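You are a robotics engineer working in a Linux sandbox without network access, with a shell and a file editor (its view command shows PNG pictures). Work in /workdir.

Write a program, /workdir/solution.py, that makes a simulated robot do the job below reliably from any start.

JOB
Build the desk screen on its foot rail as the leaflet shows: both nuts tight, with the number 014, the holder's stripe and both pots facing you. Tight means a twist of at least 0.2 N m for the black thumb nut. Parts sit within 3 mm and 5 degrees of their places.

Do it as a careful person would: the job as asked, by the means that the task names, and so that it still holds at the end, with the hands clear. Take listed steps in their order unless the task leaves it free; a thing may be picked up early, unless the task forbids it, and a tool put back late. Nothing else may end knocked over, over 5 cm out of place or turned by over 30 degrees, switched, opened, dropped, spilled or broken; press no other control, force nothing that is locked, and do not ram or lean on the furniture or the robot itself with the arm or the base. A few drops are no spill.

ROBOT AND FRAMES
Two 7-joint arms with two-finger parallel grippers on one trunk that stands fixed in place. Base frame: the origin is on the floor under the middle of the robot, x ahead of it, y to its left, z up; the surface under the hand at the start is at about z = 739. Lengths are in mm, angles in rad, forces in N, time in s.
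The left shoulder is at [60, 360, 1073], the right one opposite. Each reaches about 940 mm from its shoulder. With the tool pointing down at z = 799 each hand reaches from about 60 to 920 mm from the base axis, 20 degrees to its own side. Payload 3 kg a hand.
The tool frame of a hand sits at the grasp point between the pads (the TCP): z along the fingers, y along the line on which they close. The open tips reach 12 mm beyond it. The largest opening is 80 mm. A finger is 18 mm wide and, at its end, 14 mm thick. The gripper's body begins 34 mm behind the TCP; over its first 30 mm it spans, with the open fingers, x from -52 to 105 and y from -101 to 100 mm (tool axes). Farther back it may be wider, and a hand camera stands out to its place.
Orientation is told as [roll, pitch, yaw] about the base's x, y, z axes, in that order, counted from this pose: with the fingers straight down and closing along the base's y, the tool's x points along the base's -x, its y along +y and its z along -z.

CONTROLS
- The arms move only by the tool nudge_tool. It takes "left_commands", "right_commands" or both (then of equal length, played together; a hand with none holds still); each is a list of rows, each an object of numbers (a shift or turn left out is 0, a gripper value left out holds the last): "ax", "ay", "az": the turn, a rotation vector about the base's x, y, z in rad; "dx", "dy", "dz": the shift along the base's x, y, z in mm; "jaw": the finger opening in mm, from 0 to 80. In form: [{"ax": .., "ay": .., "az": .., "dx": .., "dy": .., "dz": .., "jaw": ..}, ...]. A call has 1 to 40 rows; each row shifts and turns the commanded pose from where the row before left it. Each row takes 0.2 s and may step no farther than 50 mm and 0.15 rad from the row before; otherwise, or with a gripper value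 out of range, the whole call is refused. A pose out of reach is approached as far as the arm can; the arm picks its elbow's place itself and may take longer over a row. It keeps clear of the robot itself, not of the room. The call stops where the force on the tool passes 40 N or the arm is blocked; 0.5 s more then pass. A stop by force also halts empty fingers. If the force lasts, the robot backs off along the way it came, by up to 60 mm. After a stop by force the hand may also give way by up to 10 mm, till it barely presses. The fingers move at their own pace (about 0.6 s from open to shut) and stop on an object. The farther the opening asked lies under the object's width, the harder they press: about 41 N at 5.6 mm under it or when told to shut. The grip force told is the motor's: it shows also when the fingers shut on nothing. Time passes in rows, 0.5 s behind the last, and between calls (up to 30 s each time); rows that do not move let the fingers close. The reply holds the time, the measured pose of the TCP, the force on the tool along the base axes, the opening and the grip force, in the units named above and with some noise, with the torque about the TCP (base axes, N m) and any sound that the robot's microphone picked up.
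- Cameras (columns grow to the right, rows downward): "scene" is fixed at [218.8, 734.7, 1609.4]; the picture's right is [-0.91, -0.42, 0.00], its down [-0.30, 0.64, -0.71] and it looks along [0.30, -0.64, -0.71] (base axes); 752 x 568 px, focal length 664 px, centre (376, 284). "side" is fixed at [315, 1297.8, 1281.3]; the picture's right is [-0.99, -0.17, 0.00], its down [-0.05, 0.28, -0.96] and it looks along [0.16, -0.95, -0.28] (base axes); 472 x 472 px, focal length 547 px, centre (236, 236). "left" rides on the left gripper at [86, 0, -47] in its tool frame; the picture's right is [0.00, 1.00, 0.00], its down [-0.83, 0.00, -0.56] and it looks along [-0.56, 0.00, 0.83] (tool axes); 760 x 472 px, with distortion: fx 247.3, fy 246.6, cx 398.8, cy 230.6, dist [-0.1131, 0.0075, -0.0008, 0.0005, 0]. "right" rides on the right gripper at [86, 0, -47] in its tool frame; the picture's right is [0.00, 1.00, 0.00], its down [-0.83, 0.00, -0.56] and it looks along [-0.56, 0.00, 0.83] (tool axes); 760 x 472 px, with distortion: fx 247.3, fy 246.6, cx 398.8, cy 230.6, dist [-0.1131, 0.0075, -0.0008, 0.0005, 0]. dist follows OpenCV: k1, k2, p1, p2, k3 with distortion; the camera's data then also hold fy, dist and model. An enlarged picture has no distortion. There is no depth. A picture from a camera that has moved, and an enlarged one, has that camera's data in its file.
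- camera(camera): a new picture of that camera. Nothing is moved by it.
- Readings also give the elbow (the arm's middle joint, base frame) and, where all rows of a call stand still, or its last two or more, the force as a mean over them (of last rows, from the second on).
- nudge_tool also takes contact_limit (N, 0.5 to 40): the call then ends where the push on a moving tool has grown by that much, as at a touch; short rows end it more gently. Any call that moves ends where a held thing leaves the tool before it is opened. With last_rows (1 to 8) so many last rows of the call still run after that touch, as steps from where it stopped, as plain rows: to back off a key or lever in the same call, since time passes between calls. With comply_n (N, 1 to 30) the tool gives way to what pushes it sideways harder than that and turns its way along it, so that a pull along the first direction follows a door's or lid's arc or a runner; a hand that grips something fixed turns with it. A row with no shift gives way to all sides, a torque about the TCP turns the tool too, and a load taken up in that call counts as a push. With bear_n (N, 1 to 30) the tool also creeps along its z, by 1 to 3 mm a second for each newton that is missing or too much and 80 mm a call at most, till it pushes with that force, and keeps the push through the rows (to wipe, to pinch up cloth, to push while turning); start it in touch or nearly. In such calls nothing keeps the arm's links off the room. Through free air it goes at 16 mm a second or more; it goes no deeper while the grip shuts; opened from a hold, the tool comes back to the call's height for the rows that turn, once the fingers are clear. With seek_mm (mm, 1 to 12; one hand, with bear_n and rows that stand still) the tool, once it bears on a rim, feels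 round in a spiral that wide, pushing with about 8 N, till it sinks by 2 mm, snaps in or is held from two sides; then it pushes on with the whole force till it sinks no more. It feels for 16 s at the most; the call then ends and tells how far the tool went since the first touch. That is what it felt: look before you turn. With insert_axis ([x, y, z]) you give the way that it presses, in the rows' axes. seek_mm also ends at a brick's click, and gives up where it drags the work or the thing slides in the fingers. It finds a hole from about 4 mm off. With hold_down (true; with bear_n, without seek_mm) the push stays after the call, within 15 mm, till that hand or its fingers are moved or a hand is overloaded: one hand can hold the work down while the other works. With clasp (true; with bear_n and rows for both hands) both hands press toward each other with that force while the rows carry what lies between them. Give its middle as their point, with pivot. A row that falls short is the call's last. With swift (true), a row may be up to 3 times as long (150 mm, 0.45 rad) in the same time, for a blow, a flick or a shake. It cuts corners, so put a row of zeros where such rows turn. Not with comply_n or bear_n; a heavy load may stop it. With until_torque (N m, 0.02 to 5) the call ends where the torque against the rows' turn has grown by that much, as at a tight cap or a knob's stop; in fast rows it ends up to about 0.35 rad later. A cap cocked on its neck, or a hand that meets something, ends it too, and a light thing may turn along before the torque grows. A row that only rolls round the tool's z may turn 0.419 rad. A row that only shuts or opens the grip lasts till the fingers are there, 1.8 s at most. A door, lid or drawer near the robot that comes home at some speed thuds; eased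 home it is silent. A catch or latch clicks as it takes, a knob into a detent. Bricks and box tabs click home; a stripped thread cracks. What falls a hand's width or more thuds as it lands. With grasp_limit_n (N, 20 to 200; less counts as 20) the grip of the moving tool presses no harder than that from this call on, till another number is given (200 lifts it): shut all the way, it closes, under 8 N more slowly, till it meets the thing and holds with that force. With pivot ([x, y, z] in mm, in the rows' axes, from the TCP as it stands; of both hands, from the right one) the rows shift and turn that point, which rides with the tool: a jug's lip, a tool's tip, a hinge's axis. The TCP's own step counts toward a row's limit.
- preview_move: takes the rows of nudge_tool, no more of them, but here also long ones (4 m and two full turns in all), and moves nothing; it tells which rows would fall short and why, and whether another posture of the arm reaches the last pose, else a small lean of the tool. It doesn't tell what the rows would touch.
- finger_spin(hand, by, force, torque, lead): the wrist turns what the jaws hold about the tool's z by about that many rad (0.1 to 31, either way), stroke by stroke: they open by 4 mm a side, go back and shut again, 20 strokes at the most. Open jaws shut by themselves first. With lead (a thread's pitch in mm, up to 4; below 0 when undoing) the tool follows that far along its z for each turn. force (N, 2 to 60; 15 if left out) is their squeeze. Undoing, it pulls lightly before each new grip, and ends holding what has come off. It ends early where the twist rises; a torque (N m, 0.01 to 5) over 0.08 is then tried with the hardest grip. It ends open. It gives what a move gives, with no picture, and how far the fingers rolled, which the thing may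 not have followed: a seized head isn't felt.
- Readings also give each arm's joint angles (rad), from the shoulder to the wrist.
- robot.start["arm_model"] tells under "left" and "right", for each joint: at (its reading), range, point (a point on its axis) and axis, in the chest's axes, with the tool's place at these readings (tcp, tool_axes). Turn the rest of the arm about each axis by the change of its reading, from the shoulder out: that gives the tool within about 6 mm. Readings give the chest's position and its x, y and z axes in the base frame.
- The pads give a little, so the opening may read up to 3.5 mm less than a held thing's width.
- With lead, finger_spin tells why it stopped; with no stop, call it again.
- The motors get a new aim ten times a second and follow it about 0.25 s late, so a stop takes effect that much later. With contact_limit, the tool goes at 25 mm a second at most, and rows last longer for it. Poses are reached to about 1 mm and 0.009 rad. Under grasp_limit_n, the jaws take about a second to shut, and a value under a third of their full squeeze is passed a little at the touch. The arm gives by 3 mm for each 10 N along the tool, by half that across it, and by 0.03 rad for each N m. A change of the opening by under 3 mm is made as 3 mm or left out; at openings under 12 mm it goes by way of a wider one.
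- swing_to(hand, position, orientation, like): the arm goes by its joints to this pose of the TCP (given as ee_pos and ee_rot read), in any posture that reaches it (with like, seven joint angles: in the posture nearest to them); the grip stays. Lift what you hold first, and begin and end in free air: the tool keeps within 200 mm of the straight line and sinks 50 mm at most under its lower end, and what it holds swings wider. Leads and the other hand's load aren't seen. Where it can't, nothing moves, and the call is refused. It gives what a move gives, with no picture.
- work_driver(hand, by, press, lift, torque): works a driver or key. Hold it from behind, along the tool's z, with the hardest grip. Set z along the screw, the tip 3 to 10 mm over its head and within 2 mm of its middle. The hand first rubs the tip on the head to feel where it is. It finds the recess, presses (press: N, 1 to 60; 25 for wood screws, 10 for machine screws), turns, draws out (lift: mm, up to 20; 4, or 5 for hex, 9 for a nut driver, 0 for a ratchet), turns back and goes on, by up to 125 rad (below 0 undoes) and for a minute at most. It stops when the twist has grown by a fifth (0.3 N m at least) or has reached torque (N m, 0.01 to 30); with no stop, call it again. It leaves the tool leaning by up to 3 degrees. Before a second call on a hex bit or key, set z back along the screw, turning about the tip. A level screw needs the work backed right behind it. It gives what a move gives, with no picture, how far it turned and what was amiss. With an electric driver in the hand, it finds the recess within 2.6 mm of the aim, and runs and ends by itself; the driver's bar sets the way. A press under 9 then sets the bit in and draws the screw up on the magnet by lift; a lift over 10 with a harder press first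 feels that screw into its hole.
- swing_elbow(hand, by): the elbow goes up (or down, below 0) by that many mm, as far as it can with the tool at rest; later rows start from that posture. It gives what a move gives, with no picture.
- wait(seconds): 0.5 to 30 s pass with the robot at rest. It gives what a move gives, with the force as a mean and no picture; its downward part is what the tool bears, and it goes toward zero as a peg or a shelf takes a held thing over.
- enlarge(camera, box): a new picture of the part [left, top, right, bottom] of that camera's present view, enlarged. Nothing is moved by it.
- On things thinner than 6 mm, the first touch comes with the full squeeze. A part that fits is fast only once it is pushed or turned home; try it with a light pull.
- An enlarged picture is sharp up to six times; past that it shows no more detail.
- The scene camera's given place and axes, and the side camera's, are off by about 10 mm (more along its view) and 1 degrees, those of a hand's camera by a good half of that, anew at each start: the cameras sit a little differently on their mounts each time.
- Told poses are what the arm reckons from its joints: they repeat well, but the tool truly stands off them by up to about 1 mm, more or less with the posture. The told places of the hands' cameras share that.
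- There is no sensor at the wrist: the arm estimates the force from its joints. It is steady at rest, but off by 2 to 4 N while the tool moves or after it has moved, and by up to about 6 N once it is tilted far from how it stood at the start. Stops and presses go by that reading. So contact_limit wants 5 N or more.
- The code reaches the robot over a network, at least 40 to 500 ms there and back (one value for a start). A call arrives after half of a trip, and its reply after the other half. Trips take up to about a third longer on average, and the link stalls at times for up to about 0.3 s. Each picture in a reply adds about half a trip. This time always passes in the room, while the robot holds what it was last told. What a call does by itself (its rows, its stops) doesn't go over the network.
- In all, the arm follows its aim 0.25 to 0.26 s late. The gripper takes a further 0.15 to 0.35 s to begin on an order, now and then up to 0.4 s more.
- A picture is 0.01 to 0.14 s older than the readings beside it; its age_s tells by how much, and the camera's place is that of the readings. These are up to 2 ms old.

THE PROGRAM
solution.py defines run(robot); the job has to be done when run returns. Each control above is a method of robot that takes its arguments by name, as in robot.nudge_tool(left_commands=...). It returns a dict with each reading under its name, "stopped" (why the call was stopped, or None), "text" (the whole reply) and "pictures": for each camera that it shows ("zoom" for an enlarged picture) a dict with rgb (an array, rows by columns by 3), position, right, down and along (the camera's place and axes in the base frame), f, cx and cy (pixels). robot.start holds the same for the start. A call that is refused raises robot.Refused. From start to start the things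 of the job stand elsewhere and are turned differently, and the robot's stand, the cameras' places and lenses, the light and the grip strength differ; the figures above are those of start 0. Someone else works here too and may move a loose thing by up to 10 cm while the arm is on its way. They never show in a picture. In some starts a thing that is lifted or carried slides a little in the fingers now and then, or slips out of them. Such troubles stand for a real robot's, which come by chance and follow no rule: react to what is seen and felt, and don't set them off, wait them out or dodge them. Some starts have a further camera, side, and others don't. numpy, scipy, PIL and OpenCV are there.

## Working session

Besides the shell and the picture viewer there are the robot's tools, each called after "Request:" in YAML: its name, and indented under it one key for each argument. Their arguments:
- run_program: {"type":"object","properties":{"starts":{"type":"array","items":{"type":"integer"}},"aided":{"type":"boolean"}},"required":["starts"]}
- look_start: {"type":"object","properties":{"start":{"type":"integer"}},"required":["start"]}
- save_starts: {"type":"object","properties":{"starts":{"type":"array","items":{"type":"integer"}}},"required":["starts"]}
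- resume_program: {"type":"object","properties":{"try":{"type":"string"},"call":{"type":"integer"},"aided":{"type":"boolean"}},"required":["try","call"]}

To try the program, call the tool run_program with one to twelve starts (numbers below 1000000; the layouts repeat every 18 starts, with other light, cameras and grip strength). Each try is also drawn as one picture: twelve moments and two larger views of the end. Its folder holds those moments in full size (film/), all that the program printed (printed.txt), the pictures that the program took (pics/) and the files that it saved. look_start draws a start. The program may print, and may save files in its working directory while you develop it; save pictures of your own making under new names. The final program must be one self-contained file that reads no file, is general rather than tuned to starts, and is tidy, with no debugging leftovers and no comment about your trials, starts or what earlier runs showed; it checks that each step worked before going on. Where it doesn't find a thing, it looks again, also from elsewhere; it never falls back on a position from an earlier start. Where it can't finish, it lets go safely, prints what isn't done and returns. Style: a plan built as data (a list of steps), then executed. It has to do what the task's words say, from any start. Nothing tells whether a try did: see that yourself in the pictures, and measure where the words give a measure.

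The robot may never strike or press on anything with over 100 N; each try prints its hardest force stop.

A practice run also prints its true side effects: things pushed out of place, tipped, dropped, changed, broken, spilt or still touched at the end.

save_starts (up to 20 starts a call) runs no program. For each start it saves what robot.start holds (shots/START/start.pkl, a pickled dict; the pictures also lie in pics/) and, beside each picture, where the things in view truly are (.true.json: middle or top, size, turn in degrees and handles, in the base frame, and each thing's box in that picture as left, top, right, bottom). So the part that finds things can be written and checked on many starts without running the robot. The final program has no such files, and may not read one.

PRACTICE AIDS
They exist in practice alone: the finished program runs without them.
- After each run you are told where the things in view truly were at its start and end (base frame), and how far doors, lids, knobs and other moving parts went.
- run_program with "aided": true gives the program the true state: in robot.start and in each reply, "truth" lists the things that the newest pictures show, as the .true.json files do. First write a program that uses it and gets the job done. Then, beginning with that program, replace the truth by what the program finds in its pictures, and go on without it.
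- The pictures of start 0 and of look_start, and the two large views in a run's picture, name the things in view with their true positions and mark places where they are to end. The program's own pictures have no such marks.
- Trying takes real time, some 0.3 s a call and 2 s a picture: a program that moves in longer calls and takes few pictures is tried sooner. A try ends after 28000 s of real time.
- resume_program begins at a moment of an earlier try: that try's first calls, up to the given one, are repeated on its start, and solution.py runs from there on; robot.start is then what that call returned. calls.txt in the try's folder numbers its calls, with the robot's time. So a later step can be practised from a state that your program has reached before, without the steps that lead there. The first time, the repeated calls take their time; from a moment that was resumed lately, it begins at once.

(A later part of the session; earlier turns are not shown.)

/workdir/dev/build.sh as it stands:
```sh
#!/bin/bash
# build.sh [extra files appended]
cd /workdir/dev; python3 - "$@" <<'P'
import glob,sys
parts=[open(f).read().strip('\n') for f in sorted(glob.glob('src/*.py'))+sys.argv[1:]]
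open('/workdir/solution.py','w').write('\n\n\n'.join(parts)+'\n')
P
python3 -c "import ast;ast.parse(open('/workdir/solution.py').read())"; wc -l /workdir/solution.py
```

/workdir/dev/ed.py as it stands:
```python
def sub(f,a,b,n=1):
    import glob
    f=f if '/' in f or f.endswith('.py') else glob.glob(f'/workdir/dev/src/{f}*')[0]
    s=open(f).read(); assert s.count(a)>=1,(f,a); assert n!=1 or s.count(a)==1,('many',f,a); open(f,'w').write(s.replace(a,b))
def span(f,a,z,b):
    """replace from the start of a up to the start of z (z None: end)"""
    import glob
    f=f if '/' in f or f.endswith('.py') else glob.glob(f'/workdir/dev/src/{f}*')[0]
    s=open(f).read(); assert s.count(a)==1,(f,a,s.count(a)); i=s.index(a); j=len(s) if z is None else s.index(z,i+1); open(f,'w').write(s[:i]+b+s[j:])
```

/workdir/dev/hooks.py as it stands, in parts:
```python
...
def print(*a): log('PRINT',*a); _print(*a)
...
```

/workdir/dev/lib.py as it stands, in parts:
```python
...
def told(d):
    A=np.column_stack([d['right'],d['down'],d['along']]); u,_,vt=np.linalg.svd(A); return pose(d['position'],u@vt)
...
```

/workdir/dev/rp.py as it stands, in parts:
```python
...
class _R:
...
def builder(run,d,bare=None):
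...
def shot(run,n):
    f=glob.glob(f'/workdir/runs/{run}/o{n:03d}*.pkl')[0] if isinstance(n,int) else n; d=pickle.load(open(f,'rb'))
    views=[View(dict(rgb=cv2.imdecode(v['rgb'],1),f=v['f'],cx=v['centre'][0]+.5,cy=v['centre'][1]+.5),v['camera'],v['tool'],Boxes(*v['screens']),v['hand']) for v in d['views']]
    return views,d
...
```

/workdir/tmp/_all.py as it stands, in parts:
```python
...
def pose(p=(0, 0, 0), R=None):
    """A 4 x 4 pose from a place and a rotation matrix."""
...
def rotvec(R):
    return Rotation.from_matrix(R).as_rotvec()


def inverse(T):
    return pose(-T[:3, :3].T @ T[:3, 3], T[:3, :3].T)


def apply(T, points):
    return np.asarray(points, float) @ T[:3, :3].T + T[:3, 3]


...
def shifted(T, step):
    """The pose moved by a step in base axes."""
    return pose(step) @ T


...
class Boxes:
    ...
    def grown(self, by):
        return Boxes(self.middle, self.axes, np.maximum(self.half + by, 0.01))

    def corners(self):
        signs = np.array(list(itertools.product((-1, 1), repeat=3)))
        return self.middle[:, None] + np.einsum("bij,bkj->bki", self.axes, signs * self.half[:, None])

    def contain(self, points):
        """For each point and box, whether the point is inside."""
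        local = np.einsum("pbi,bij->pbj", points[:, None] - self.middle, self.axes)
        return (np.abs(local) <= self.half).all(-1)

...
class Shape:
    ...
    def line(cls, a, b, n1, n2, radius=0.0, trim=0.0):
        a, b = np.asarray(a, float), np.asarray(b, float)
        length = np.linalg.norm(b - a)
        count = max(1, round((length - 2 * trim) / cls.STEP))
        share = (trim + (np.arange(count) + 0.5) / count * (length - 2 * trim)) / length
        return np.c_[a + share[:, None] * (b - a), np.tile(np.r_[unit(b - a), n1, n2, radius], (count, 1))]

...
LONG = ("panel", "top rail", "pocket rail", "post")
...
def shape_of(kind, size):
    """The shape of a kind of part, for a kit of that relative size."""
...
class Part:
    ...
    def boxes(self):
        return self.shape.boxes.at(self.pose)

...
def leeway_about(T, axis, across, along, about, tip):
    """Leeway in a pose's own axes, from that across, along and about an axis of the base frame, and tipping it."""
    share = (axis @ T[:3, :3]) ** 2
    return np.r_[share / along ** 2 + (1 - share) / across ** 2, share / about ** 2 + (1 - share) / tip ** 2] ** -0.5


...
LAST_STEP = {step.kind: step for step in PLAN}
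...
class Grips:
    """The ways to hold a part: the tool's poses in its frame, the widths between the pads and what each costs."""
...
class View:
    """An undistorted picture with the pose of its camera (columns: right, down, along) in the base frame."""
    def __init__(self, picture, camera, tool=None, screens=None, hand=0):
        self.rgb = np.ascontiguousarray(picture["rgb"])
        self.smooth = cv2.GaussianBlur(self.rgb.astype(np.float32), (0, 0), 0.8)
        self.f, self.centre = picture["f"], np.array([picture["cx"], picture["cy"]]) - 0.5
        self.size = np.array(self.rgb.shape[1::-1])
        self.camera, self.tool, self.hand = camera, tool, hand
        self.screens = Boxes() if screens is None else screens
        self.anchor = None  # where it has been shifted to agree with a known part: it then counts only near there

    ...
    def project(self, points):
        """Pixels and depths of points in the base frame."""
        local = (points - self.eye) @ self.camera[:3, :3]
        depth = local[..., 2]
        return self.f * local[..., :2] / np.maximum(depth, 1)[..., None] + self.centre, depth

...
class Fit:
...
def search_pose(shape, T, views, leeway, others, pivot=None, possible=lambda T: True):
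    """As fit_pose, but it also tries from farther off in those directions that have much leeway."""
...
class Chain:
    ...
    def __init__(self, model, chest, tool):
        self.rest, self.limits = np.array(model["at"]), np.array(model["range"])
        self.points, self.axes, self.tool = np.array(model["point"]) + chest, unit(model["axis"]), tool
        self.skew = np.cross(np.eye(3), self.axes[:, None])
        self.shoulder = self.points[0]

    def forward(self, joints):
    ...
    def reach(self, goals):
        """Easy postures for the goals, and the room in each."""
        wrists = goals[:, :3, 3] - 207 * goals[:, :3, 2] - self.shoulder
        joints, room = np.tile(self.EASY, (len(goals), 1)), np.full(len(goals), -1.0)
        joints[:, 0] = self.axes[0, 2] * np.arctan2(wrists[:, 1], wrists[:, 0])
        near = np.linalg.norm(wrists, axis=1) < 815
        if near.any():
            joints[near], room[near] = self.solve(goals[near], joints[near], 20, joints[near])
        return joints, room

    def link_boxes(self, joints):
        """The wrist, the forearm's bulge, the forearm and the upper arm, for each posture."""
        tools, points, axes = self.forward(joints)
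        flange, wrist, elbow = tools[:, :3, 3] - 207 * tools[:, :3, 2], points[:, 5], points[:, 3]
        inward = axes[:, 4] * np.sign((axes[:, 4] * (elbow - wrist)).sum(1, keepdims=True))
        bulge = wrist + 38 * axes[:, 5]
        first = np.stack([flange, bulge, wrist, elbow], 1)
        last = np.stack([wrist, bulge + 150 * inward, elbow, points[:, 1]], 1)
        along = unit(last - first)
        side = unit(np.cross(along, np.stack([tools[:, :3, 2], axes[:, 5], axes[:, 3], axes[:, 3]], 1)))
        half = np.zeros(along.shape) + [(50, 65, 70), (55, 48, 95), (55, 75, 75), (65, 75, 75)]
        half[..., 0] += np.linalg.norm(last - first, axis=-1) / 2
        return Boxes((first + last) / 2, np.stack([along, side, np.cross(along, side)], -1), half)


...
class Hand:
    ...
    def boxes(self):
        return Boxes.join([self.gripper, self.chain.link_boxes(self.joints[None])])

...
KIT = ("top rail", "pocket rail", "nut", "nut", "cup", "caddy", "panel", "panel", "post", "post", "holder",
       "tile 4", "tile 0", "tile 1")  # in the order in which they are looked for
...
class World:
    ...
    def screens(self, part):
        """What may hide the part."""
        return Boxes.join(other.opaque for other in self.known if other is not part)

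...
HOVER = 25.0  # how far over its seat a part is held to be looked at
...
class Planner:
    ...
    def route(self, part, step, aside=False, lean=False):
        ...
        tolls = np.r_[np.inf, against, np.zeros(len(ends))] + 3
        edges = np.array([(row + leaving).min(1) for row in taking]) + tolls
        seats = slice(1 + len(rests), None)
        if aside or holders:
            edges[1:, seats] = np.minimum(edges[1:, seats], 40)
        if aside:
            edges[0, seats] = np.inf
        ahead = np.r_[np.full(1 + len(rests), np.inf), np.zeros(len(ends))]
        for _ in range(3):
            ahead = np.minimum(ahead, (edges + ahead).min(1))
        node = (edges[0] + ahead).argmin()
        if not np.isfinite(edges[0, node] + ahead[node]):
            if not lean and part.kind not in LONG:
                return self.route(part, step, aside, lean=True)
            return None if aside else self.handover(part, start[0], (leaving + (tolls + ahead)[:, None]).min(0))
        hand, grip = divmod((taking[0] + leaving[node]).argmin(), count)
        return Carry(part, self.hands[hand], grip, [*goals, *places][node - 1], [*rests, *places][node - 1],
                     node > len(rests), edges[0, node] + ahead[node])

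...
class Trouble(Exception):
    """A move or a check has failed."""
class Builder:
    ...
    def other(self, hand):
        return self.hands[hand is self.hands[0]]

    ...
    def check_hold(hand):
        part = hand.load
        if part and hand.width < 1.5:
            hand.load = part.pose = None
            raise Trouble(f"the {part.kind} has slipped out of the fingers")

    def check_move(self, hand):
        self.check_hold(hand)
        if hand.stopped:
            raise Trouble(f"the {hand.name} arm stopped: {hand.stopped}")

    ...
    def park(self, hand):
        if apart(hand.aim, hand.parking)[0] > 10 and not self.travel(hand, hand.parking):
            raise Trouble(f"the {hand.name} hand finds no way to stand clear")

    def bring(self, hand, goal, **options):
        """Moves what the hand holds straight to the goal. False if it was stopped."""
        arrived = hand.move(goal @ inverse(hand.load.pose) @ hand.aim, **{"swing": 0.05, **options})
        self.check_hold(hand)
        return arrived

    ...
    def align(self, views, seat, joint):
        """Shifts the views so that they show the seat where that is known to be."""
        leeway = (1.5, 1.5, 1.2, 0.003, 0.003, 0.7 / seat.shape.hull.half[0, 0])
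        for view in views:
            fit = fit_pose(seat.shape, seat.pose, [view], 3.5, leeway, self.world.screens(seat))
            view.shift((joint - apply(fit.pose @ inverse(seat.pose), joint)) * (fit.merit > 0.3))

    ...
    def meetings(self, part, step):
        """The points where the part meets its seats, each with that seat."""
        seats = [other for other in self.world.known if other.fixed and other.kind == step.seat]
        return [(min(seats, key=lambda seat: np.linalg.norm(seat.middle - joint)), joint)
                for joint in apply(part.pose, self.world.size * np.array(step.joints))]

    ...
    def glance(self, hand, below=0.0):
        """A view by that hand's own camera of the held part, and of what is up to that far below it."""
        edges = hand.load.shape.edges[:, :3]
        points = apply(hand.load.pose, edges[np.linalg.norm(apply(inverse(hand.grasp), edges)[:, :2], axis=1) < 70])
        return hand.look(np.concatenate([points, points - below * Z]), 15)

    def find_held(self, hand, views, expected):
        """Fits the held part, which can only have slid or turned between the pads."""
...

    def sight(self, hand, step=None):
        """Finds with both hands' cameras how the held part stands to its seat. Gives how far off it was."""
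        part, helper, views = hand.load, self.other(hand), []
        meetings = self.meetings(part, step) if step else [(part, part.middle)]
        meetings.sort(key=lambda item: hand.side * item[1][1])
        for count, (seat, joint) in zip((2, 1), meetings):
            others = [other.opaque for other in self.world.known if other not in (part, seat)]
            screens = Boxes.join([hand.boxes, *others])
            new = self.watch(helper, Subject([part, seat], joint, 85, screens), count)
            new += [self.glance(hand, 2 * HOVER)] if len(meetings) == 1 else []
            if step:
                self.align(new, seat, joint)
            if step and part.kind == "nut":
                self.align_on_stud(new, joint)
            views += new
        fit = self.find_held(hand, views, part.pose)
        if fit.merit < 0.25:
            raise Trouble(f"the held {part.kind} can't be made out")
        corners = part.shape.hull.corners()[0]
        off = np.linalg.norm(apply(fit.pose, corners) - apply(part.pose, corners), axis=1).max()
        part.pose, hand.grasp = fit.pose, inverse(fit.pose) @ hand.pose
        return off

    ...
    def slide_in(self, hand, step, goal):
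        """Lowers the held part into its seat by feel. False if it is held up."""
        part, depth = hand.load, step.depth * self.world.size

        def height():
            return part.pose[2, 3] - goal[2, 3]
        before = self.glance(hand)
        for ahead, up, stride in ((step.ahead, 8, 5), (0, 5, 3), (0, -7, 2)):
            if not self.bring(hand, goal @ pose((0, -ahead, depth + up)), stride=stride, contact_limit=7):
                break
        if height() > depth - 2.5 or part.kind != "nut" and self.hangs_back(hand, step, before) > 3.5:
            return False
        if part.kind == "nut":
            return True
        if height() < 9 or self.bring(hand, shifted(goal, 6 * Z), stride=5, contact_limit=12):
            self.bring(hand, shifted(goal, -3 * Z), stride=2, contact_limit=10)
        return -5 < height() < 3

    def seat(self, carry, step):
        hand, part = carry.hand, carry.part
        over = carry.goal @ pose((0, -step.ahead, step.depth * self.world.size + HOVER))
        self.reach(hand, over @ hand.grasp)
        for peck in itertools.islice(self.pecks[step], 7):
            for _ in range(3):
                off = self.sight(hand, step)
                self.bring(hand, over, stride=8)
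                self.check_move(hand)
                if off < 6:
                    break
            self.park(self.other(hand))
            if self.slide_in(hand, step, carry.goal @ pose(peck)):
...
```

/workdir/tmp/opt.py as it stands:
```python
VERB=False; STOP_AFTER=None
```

```bash
cd /workdir/dev; ls ../shots | head -3; cat > t1.py <<'E'
from rp import *
import rp
s=pickle.load(open('/workdir/shots/0/start.pkl','rb')); r=rp._R(); r.start=s; b=Builder(r)
ims=[]
for cam in ('scene','side'):
    p=s['pictures'][cam]; v=View(p,told(p)); im=np.clip(v.rgb[...,::-1]*1.6,0,255).astype(np.uint8).copy()
    for h in b.hands:
        if cam=='scene': print(h.name,h.chain.axes.round(2))
        L=h.chain.link_boxes(h.joints[None]); C=L.corners()
        for k,col in ((1,(0,0,255)),(2,(0,255,0))):
            px,_=v.project(C[k])
            for i in range(8):
                for bit in (1,2,4):
                    if not i&bit: cv2.line(im,tuple(px[i].astype(int).tolist()),tuple(px[i|bit].astype(int).tolist()),col,1,cv2.LINE_AA)
    ims.append(cv2.resize(im,None,fx=700/im.shape[0],fy=700/im.shape[0]))
cv2.imwrite('../tmp/a.jpg',np.hstack(ims))
E
python3 t1.py
```

```text
0
1
10
left [[ 0.    0.   -1.  ]
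 [ 0.38  0.93  0.  ]
 [ 0.06 -0.02 -1.  ]
 [ 0.47  0.88  0.01]
 [-0.81  0.43  0.38]
 [ 0.47  0.88 -0.  ]
 [ 0.   -0.    1.  ]]
right [[ 0.    0.    1.  ]
 [-0.05  1.    0.  ]
 [-0.33 -0.02  0.94]
 [-0.13  0.99 -0.03]
 [ 0.84  0.09 -0.53]
 [-0.11  0.99  0.  ]
 [ 0.    0.   -1.  ]]
```

View /workdir/tmp/a.jpg

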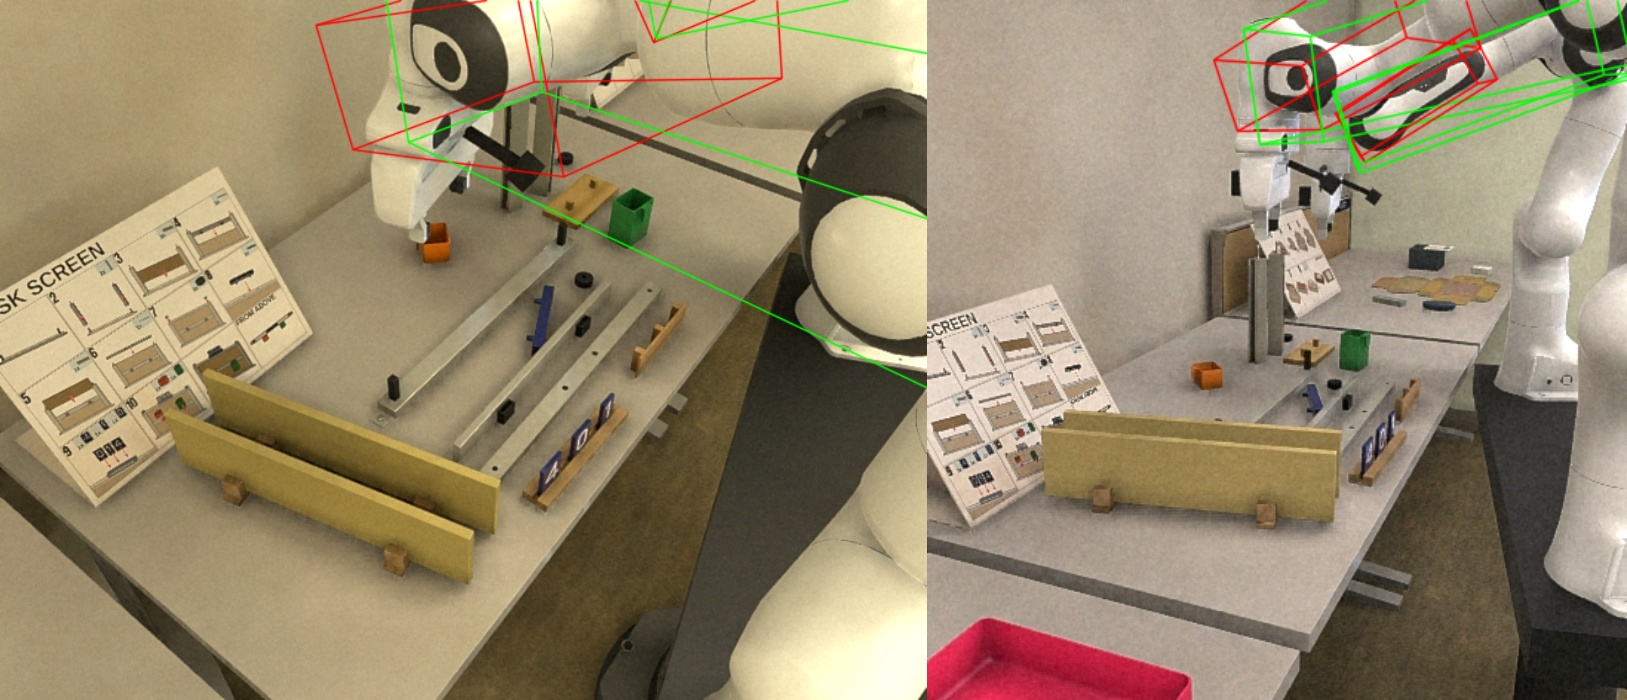

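```bash
cd /workdir/dev; cat > e1.py <<'E'
from ed import *
sub('40','''        self.shoulder = self.points[0]
''','''        self.shoulder, self.mirror = self.points[0], self.axes[0, 2]  # the arms are mirror images
''')
sub('40','joints[:, 0] = self.axes[0, 2] * np','joints[:, 0] = self.mirror * np')
sub('40','bulge = wrist + 38 * axes[:, 5]','bulge = wrist + 38 * self.mirror * axes[:, 5]')
span('70','''        part = hand.load
        for slide, swing in''','    def sight(','''        part, best = hand.load, Fit(expected)

        def between_pads(T):
            pads, palm = apply(inverse(T) @ expected @ hand.grasp, np.outer((3, -38), Z))[:, None]
            return part.shape.boxes.grown(9).contain(pads).any() and not part.shape.boxes.contain(palm).any()
        for slide, swing in ((4, 0.05), (15, 0.2), (50, 0.4)):
            leeway = leeway_about(expected, hand.pose[:3, 1], slide, 2.4, swing, 0.006)
            fit = search_pose(part.shape, expected, views, leeway, self.world.screens(part), hand.grasp[:3, 3],
                              between_pads)
            if fit.merit > 1.12 * best.merit:
                best = fit
            if best.merit > 0.55:
                break
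        return best

''')
sub('70','''            new += [self.glance(hand, 2 * HOVER)] if len(meetings) == 1 else []
''','''            if len(meetings) == 1:
                new.append(self.glance(hand, 2 * HOVER))
            else:
                for view in new:
                    view.anchor = joint
''')
sub('30','# where it has been shifted to agree with a known part: it then counts only near there','# if this is a point, the picture counts only near there')
sub('70','''            self.bring(hand, shifted(goal, -3 * Z), stride=2, contact_limit=10)
        return -5 < height() < 3
''','''            self.bring(hand, shifted(goal, -3 * Z), stride=2, contact_limit=10)
        if height() < -1.8 and part.kind in LONG:  # nothing bears it yet
            self.bring(hand, shifted(goal, -7 * Z), stride=2, contact_limit=10)
        return -5 < height() < 3

    def line_up(self, hand, step, over):
        """Brings the held part to its pose over the seat, till a new look agrees with that."""
        for _ in range(4):
            off = self.sight(hand, step)
            self.bring(hand, over, stride=8)
            self.check_move(hand)
            if off < 6:
                return self.park(self.other(hand))
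        raise Trouble(f"the {hand.load.kind} doesn't come in line with its seat")
''')
sub('70','''            for _ in range(3):
                off = self.sight(hand, step)
                self.bring(hand, over, stride=8)
                self.check_move(hand)
                if off < 6:
                    break
            self.park(self.other(hand))
''','''            self.line_up(hand, step, over)
''')
E
python3 e1.py; grep -n "self.boxes\b\|self.hull\b" src/20* src/25*; cat > t3.py <<'E'
from rp import *
for kind in sorted(set(KIT)):
    sh=shape_of(kind,1.0); g=Grips(kind,sh,1.0); bad=0
    for t in g.tools:
        pads,palm=apply(t,np.outer((3,-38),Z))[:,None]
        bad+=not(sh.boxes.grown(9).contain(pads).any() and not sh.boxes.contain(palm).any())
    print(kind,len(g.tools),bad,end='; ')
print()
for run,n in [('028_start22',6),('029_start40',75),('029_start43',86),('030_start38',48),('030_start41',15),('032_start50',3),('032_start57',28),('033_start67',3),('033_start68',66),('034_start85',75),('034_start87',15),('034_start87',18),('034_start87',22),('034_start87',31)]:
  try:
    views,d=shot(run,n); b=builder(run,d['world']); h=[h for h in b.hands if h.load][0]; part=h.load
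    step=LAST_STEP[part.kind]
    if (run,n) not in (('030_start38',48),('030_start41',15)):
        m=b.meetings(part,step); m.sort(key=lambda it:h.side*it[1][1]); M=[m[0],m[0],m[-1]]
        for v,(seat,j) in zip(views,M): b.align([v],seat,j)
        if len(m)>1:
            for v,(seat,j) in zip(views,M): v.anchor=j
    g=b.find_held(h,views,part.pose); D=inverse(part.pose@pose(part.shape.middle))@g.pose@pose(part.shape.middle)
    print(run,n,part.kind,'%.2f'%g.merit,D[:3,3].round(1),(rotvec(D[:3,:3])*1000).round(),flush=True)
  except Exception as e: print(run,n,repr(e)[:80])
E
python3 t3.py; cd ..; dev/lg 034_start90 "MOVE cup" 22 search | cut -c1-200; grep -B6 -A3 "passed its limit" runs/034_start85/log.txt | grep -v search | cut -c1-220
```

```text
src/20_shape.py:26:        self.boxes = Boxes.spanning(spans)
src/20_shape.py:29:        self.opaque = self.boxes.grown(-0.5)
src/20_shape.py:31:        self.hull = Boxes.spanning([self.boxes.corners().min((0, 1)), self.boxes.corners().max((0, 1))])
src/20_shape.py:32:        self.middle = self.boxes.middle[0]
src/20_shape.py:33:        edges = [self._box_edges(box, b[2]) for box, b in zip(self.boxes, blocks)]
src/20_shape.py:38:        detail = ~self.boxes[0].grown(0.1).contain(edges[:, :3])[:, 0] | (edges[:, 6:9] == edges[:, 9:12]).all(1)
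src/20_shape.py:54:        off_axis = np.linalg.norm((points[:, None] - self.boxes.middle)[..., :2], axis=-1)
src/20_shape.py:55:        beside = self.round & (off_axis > self.boxes.half[:, 0])
src/20_shape.py:56:        return (self.boxes.contain(points) & ~beside).any(1) & ~self.cuts.contain(points).any(1)
caddy 336 0; cup 206 0; holder 218 0; nut 392 0; panel 18 0; pocket rail 116 0; post 106 0; tile 0 192 0; tile 1 200 0; tile 4 192 0; top rail 112 0; 
028_start22 6 post 0.60 [  1.    0.4 -17.2] [ -0.   7. -25.]
029_start40 75 tile 4 0.48 [12.   0.3  2.4] [ -6. -16.  -0.]
029_start43 86 tile 4 0.45 [ 0.3  0.5 -0.7] [17. 10.  0.]
030_start38 48 holder 0.62 [-56.9   0.1   0.1] [-14.   3.  -2.]
030_start41 15 holder 0.54 [ 0.3  0.4 -7.2] [ -8. -11.  -1.]
032_start50 3 post 0.66 [ -0.2  -0.1 -18.8] [-1.  4.  4.]
032_start57 28 top rail 0.40 [92.7 -0.2 -3.9] [  5. -36.  -1.]
033_start67 3 post 0.56 [  0.1   0.6 -13.1] [ -3.  -2. -13.]
033_start68 66 tile 4 0.79 [  0.5  -2.  -14.3] [-3. -3. -2.]
034_start85 75 tile 4 0.49 [ -3.7   0.3 -15.9] [ 1. 75. -7.]
034_start87 15 panel 0.54 [-2.2  0.5  1.5] [ -1.   7. -11.]
034_start87 18 panel 0.54 [ 9.7 -1.4 -0.6] [   2. -162.    3.]
034_start87 22 panel 0.58 [-10.1   0.9  -1. ] [  4. 186.  -3.]
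034_start87 31 panel 0.53 [-0.8  1.4  0.5] [ 0.  4. -9.]
[2364 c1068] MOVE cup real 2311 cpu 170
[2387 c1078] study cup merit 0.61 [-0.1 0.2 1.1 -4.5 1.4 -1.8] low 1.0 o081
[2387 c1078] CARRY cup: cup from [429. -417. 780.] right w59.2 tilt 23>23 at [0. -8. 72.] cost 10.5 to [717. -520.] up [0. 0. 1.]
[2387 c1078] NOWAY right [422. -444. 890.] [420. -414. 853.]
[2387 c1078] took w 79.9 F [0.7 -0.2 0.3] 
[2387 c1078] PRINT cup: the right hand finds no free way
[2438 c1103] survey o082 size 1.058 table 739.0 [True, True] cup:54[429 -417] pod:41[535 -477] tid:61[350 71] hot!24
[2438 c1103] MOVE cup real 2366 cpu 186
[2459 c1113] study cup merit 0.64 [0.2 0.3 0. 0. 0. -11.5] low 0.0 o083
[2459 c1113] CARRY cup: cup from [429. -417. 779.] right w59.2 tilt 22>23 at [0. 11. 72.] cost 10.7 to [419. -513.] up [0. 0. 1.]
[2459 c1113] NOWAY right [422. -495. 843.] [403. -407. 852.]
[2459 c1113] took w 79.9 F [1. -0.3 0.8] 
[2459 c1113] PRINT cup: the right hand finds no free way
[2508 c1138] survey o084 size 1.058 table 739.0 [True, True] cup:54[429 -417] pod:42[535 -477] tid:59[350 71] hot!23
[2508 c1138] MOVE cup real 2418 cpu 199
[2530 c1148] study cup merit 0.59 [-0.2 0.2 0. -0. -0. -4.9] low 0.0 o085
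[2530 c1148] CARRY cup: cup from [429. -417. 779.] right w59.2 tilt 11>11 at [0. 1. 72.] cost 10.9 to [389. -77.] up [0. 0. 1.]
[2555 c1155] took w 59.4 F [0.8 -0.8 0.7] o086
[2570 c1161] bring True [-0.5 0.1 0.1 0. 2.9 0.5] F [0.8 -1. 1.9] M [80. -30. 100.]
[2573 c1162] right  9 touch F [1.4 -1.8 1.1] M [210. 130. 10.] w 59.4 
[2573 c1162] bring False [-1.1 -0.2 4.7 -2. 2. 0.7] F [1.4 -1.8 1.1] M [210. 130. 10.]
[2576 c1164] MOVE cup real 2468 cpu 210
[ 679 c429] PRINT top rail: the top rail has slipped out of the fingers
[ 710 c457] survey o030 size 1.023 table 742.0 [True, True] tol:59[485 109] nut:58[ 359 -284] nut:58[ 512 -282] cup:51[ 491 -197] cay:47[ 547 -388] hor:59[336 -64] ti4:32[292 332] ti0:26[290 265] ti1:28[288 204] pod:42[ 
[ 710 c457] MOVE top rail real 856 cpu 121
[ 740 c466]   study top rail merit 0.70 [-0.4 -0.5 -0.   0.  -0.  -1.2] low -0.0  o031
[ 740 c466] DRAG top rail [485. 109. 749.]
[ 756 c474]    swing right dt 1.7 err 0.15
[ 762 c477]    stop nudge_tool right stopped in row 7 (right hand): the force on the tool passed its limit at 40 N (the reading F [-0.6 -1.4  0.1] M [  40. -100.   40.] w 2.7 
[ 798 c507] survey o032 size 1.023 table 742.0 [True, True] tol:57[469 109] nut:63[ 359 -284] nut:60[ 512 -282] cup:51[ 491 -197] cay:47[ 547 -388] hor:57[336 -64] ti4:31[292 332] ti0:25[290 265] ti1:25[288 204] pod:42[ 
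[ 798 c507]   dragged by [-15.  -1.   0.]
[ 798 c507] MOVE top rail real 932 cpu 144
```

```bash
cd /workdir/dev; python3 -c "
from ed import *
sub('70','boxes.grown(9).contain(pads)','boxes.grown(15).contain(pads)')"; python3 t3.py | grep "start85\|start57\|start87"; ./build.sh hooks.py ../tmp/opt.py; awk 'length>120' src/*.py | head; python3 -m pyflakes ../tmp/_all.py 2>/dev/null | head
```

```text
032_start57 28 top rail 0.40 [92.7 -0.2 -3.9] [  5. -36.  -1.]
034_start85 75 tile 4 0.83 [ -4.2   0.3 -22.5] [ 1. 66. -8.]
034_start87 15 panel 0.54 [-2.2  0.5  1.5] [ -1.   7. -11.]
034_start87 18 panel 0.54 [ 9.7 -1.4 -0.6] [   2. -162.    3.]
034_start87 22 panel 0.58 [-10.1   0.9  -1. ] [  4. 186.  -3.]
034_start87 31 panel 0.53 [-0.8  1.4  0.5] [ 0.  4. -9.]
2687 /workdir/solution.py
```

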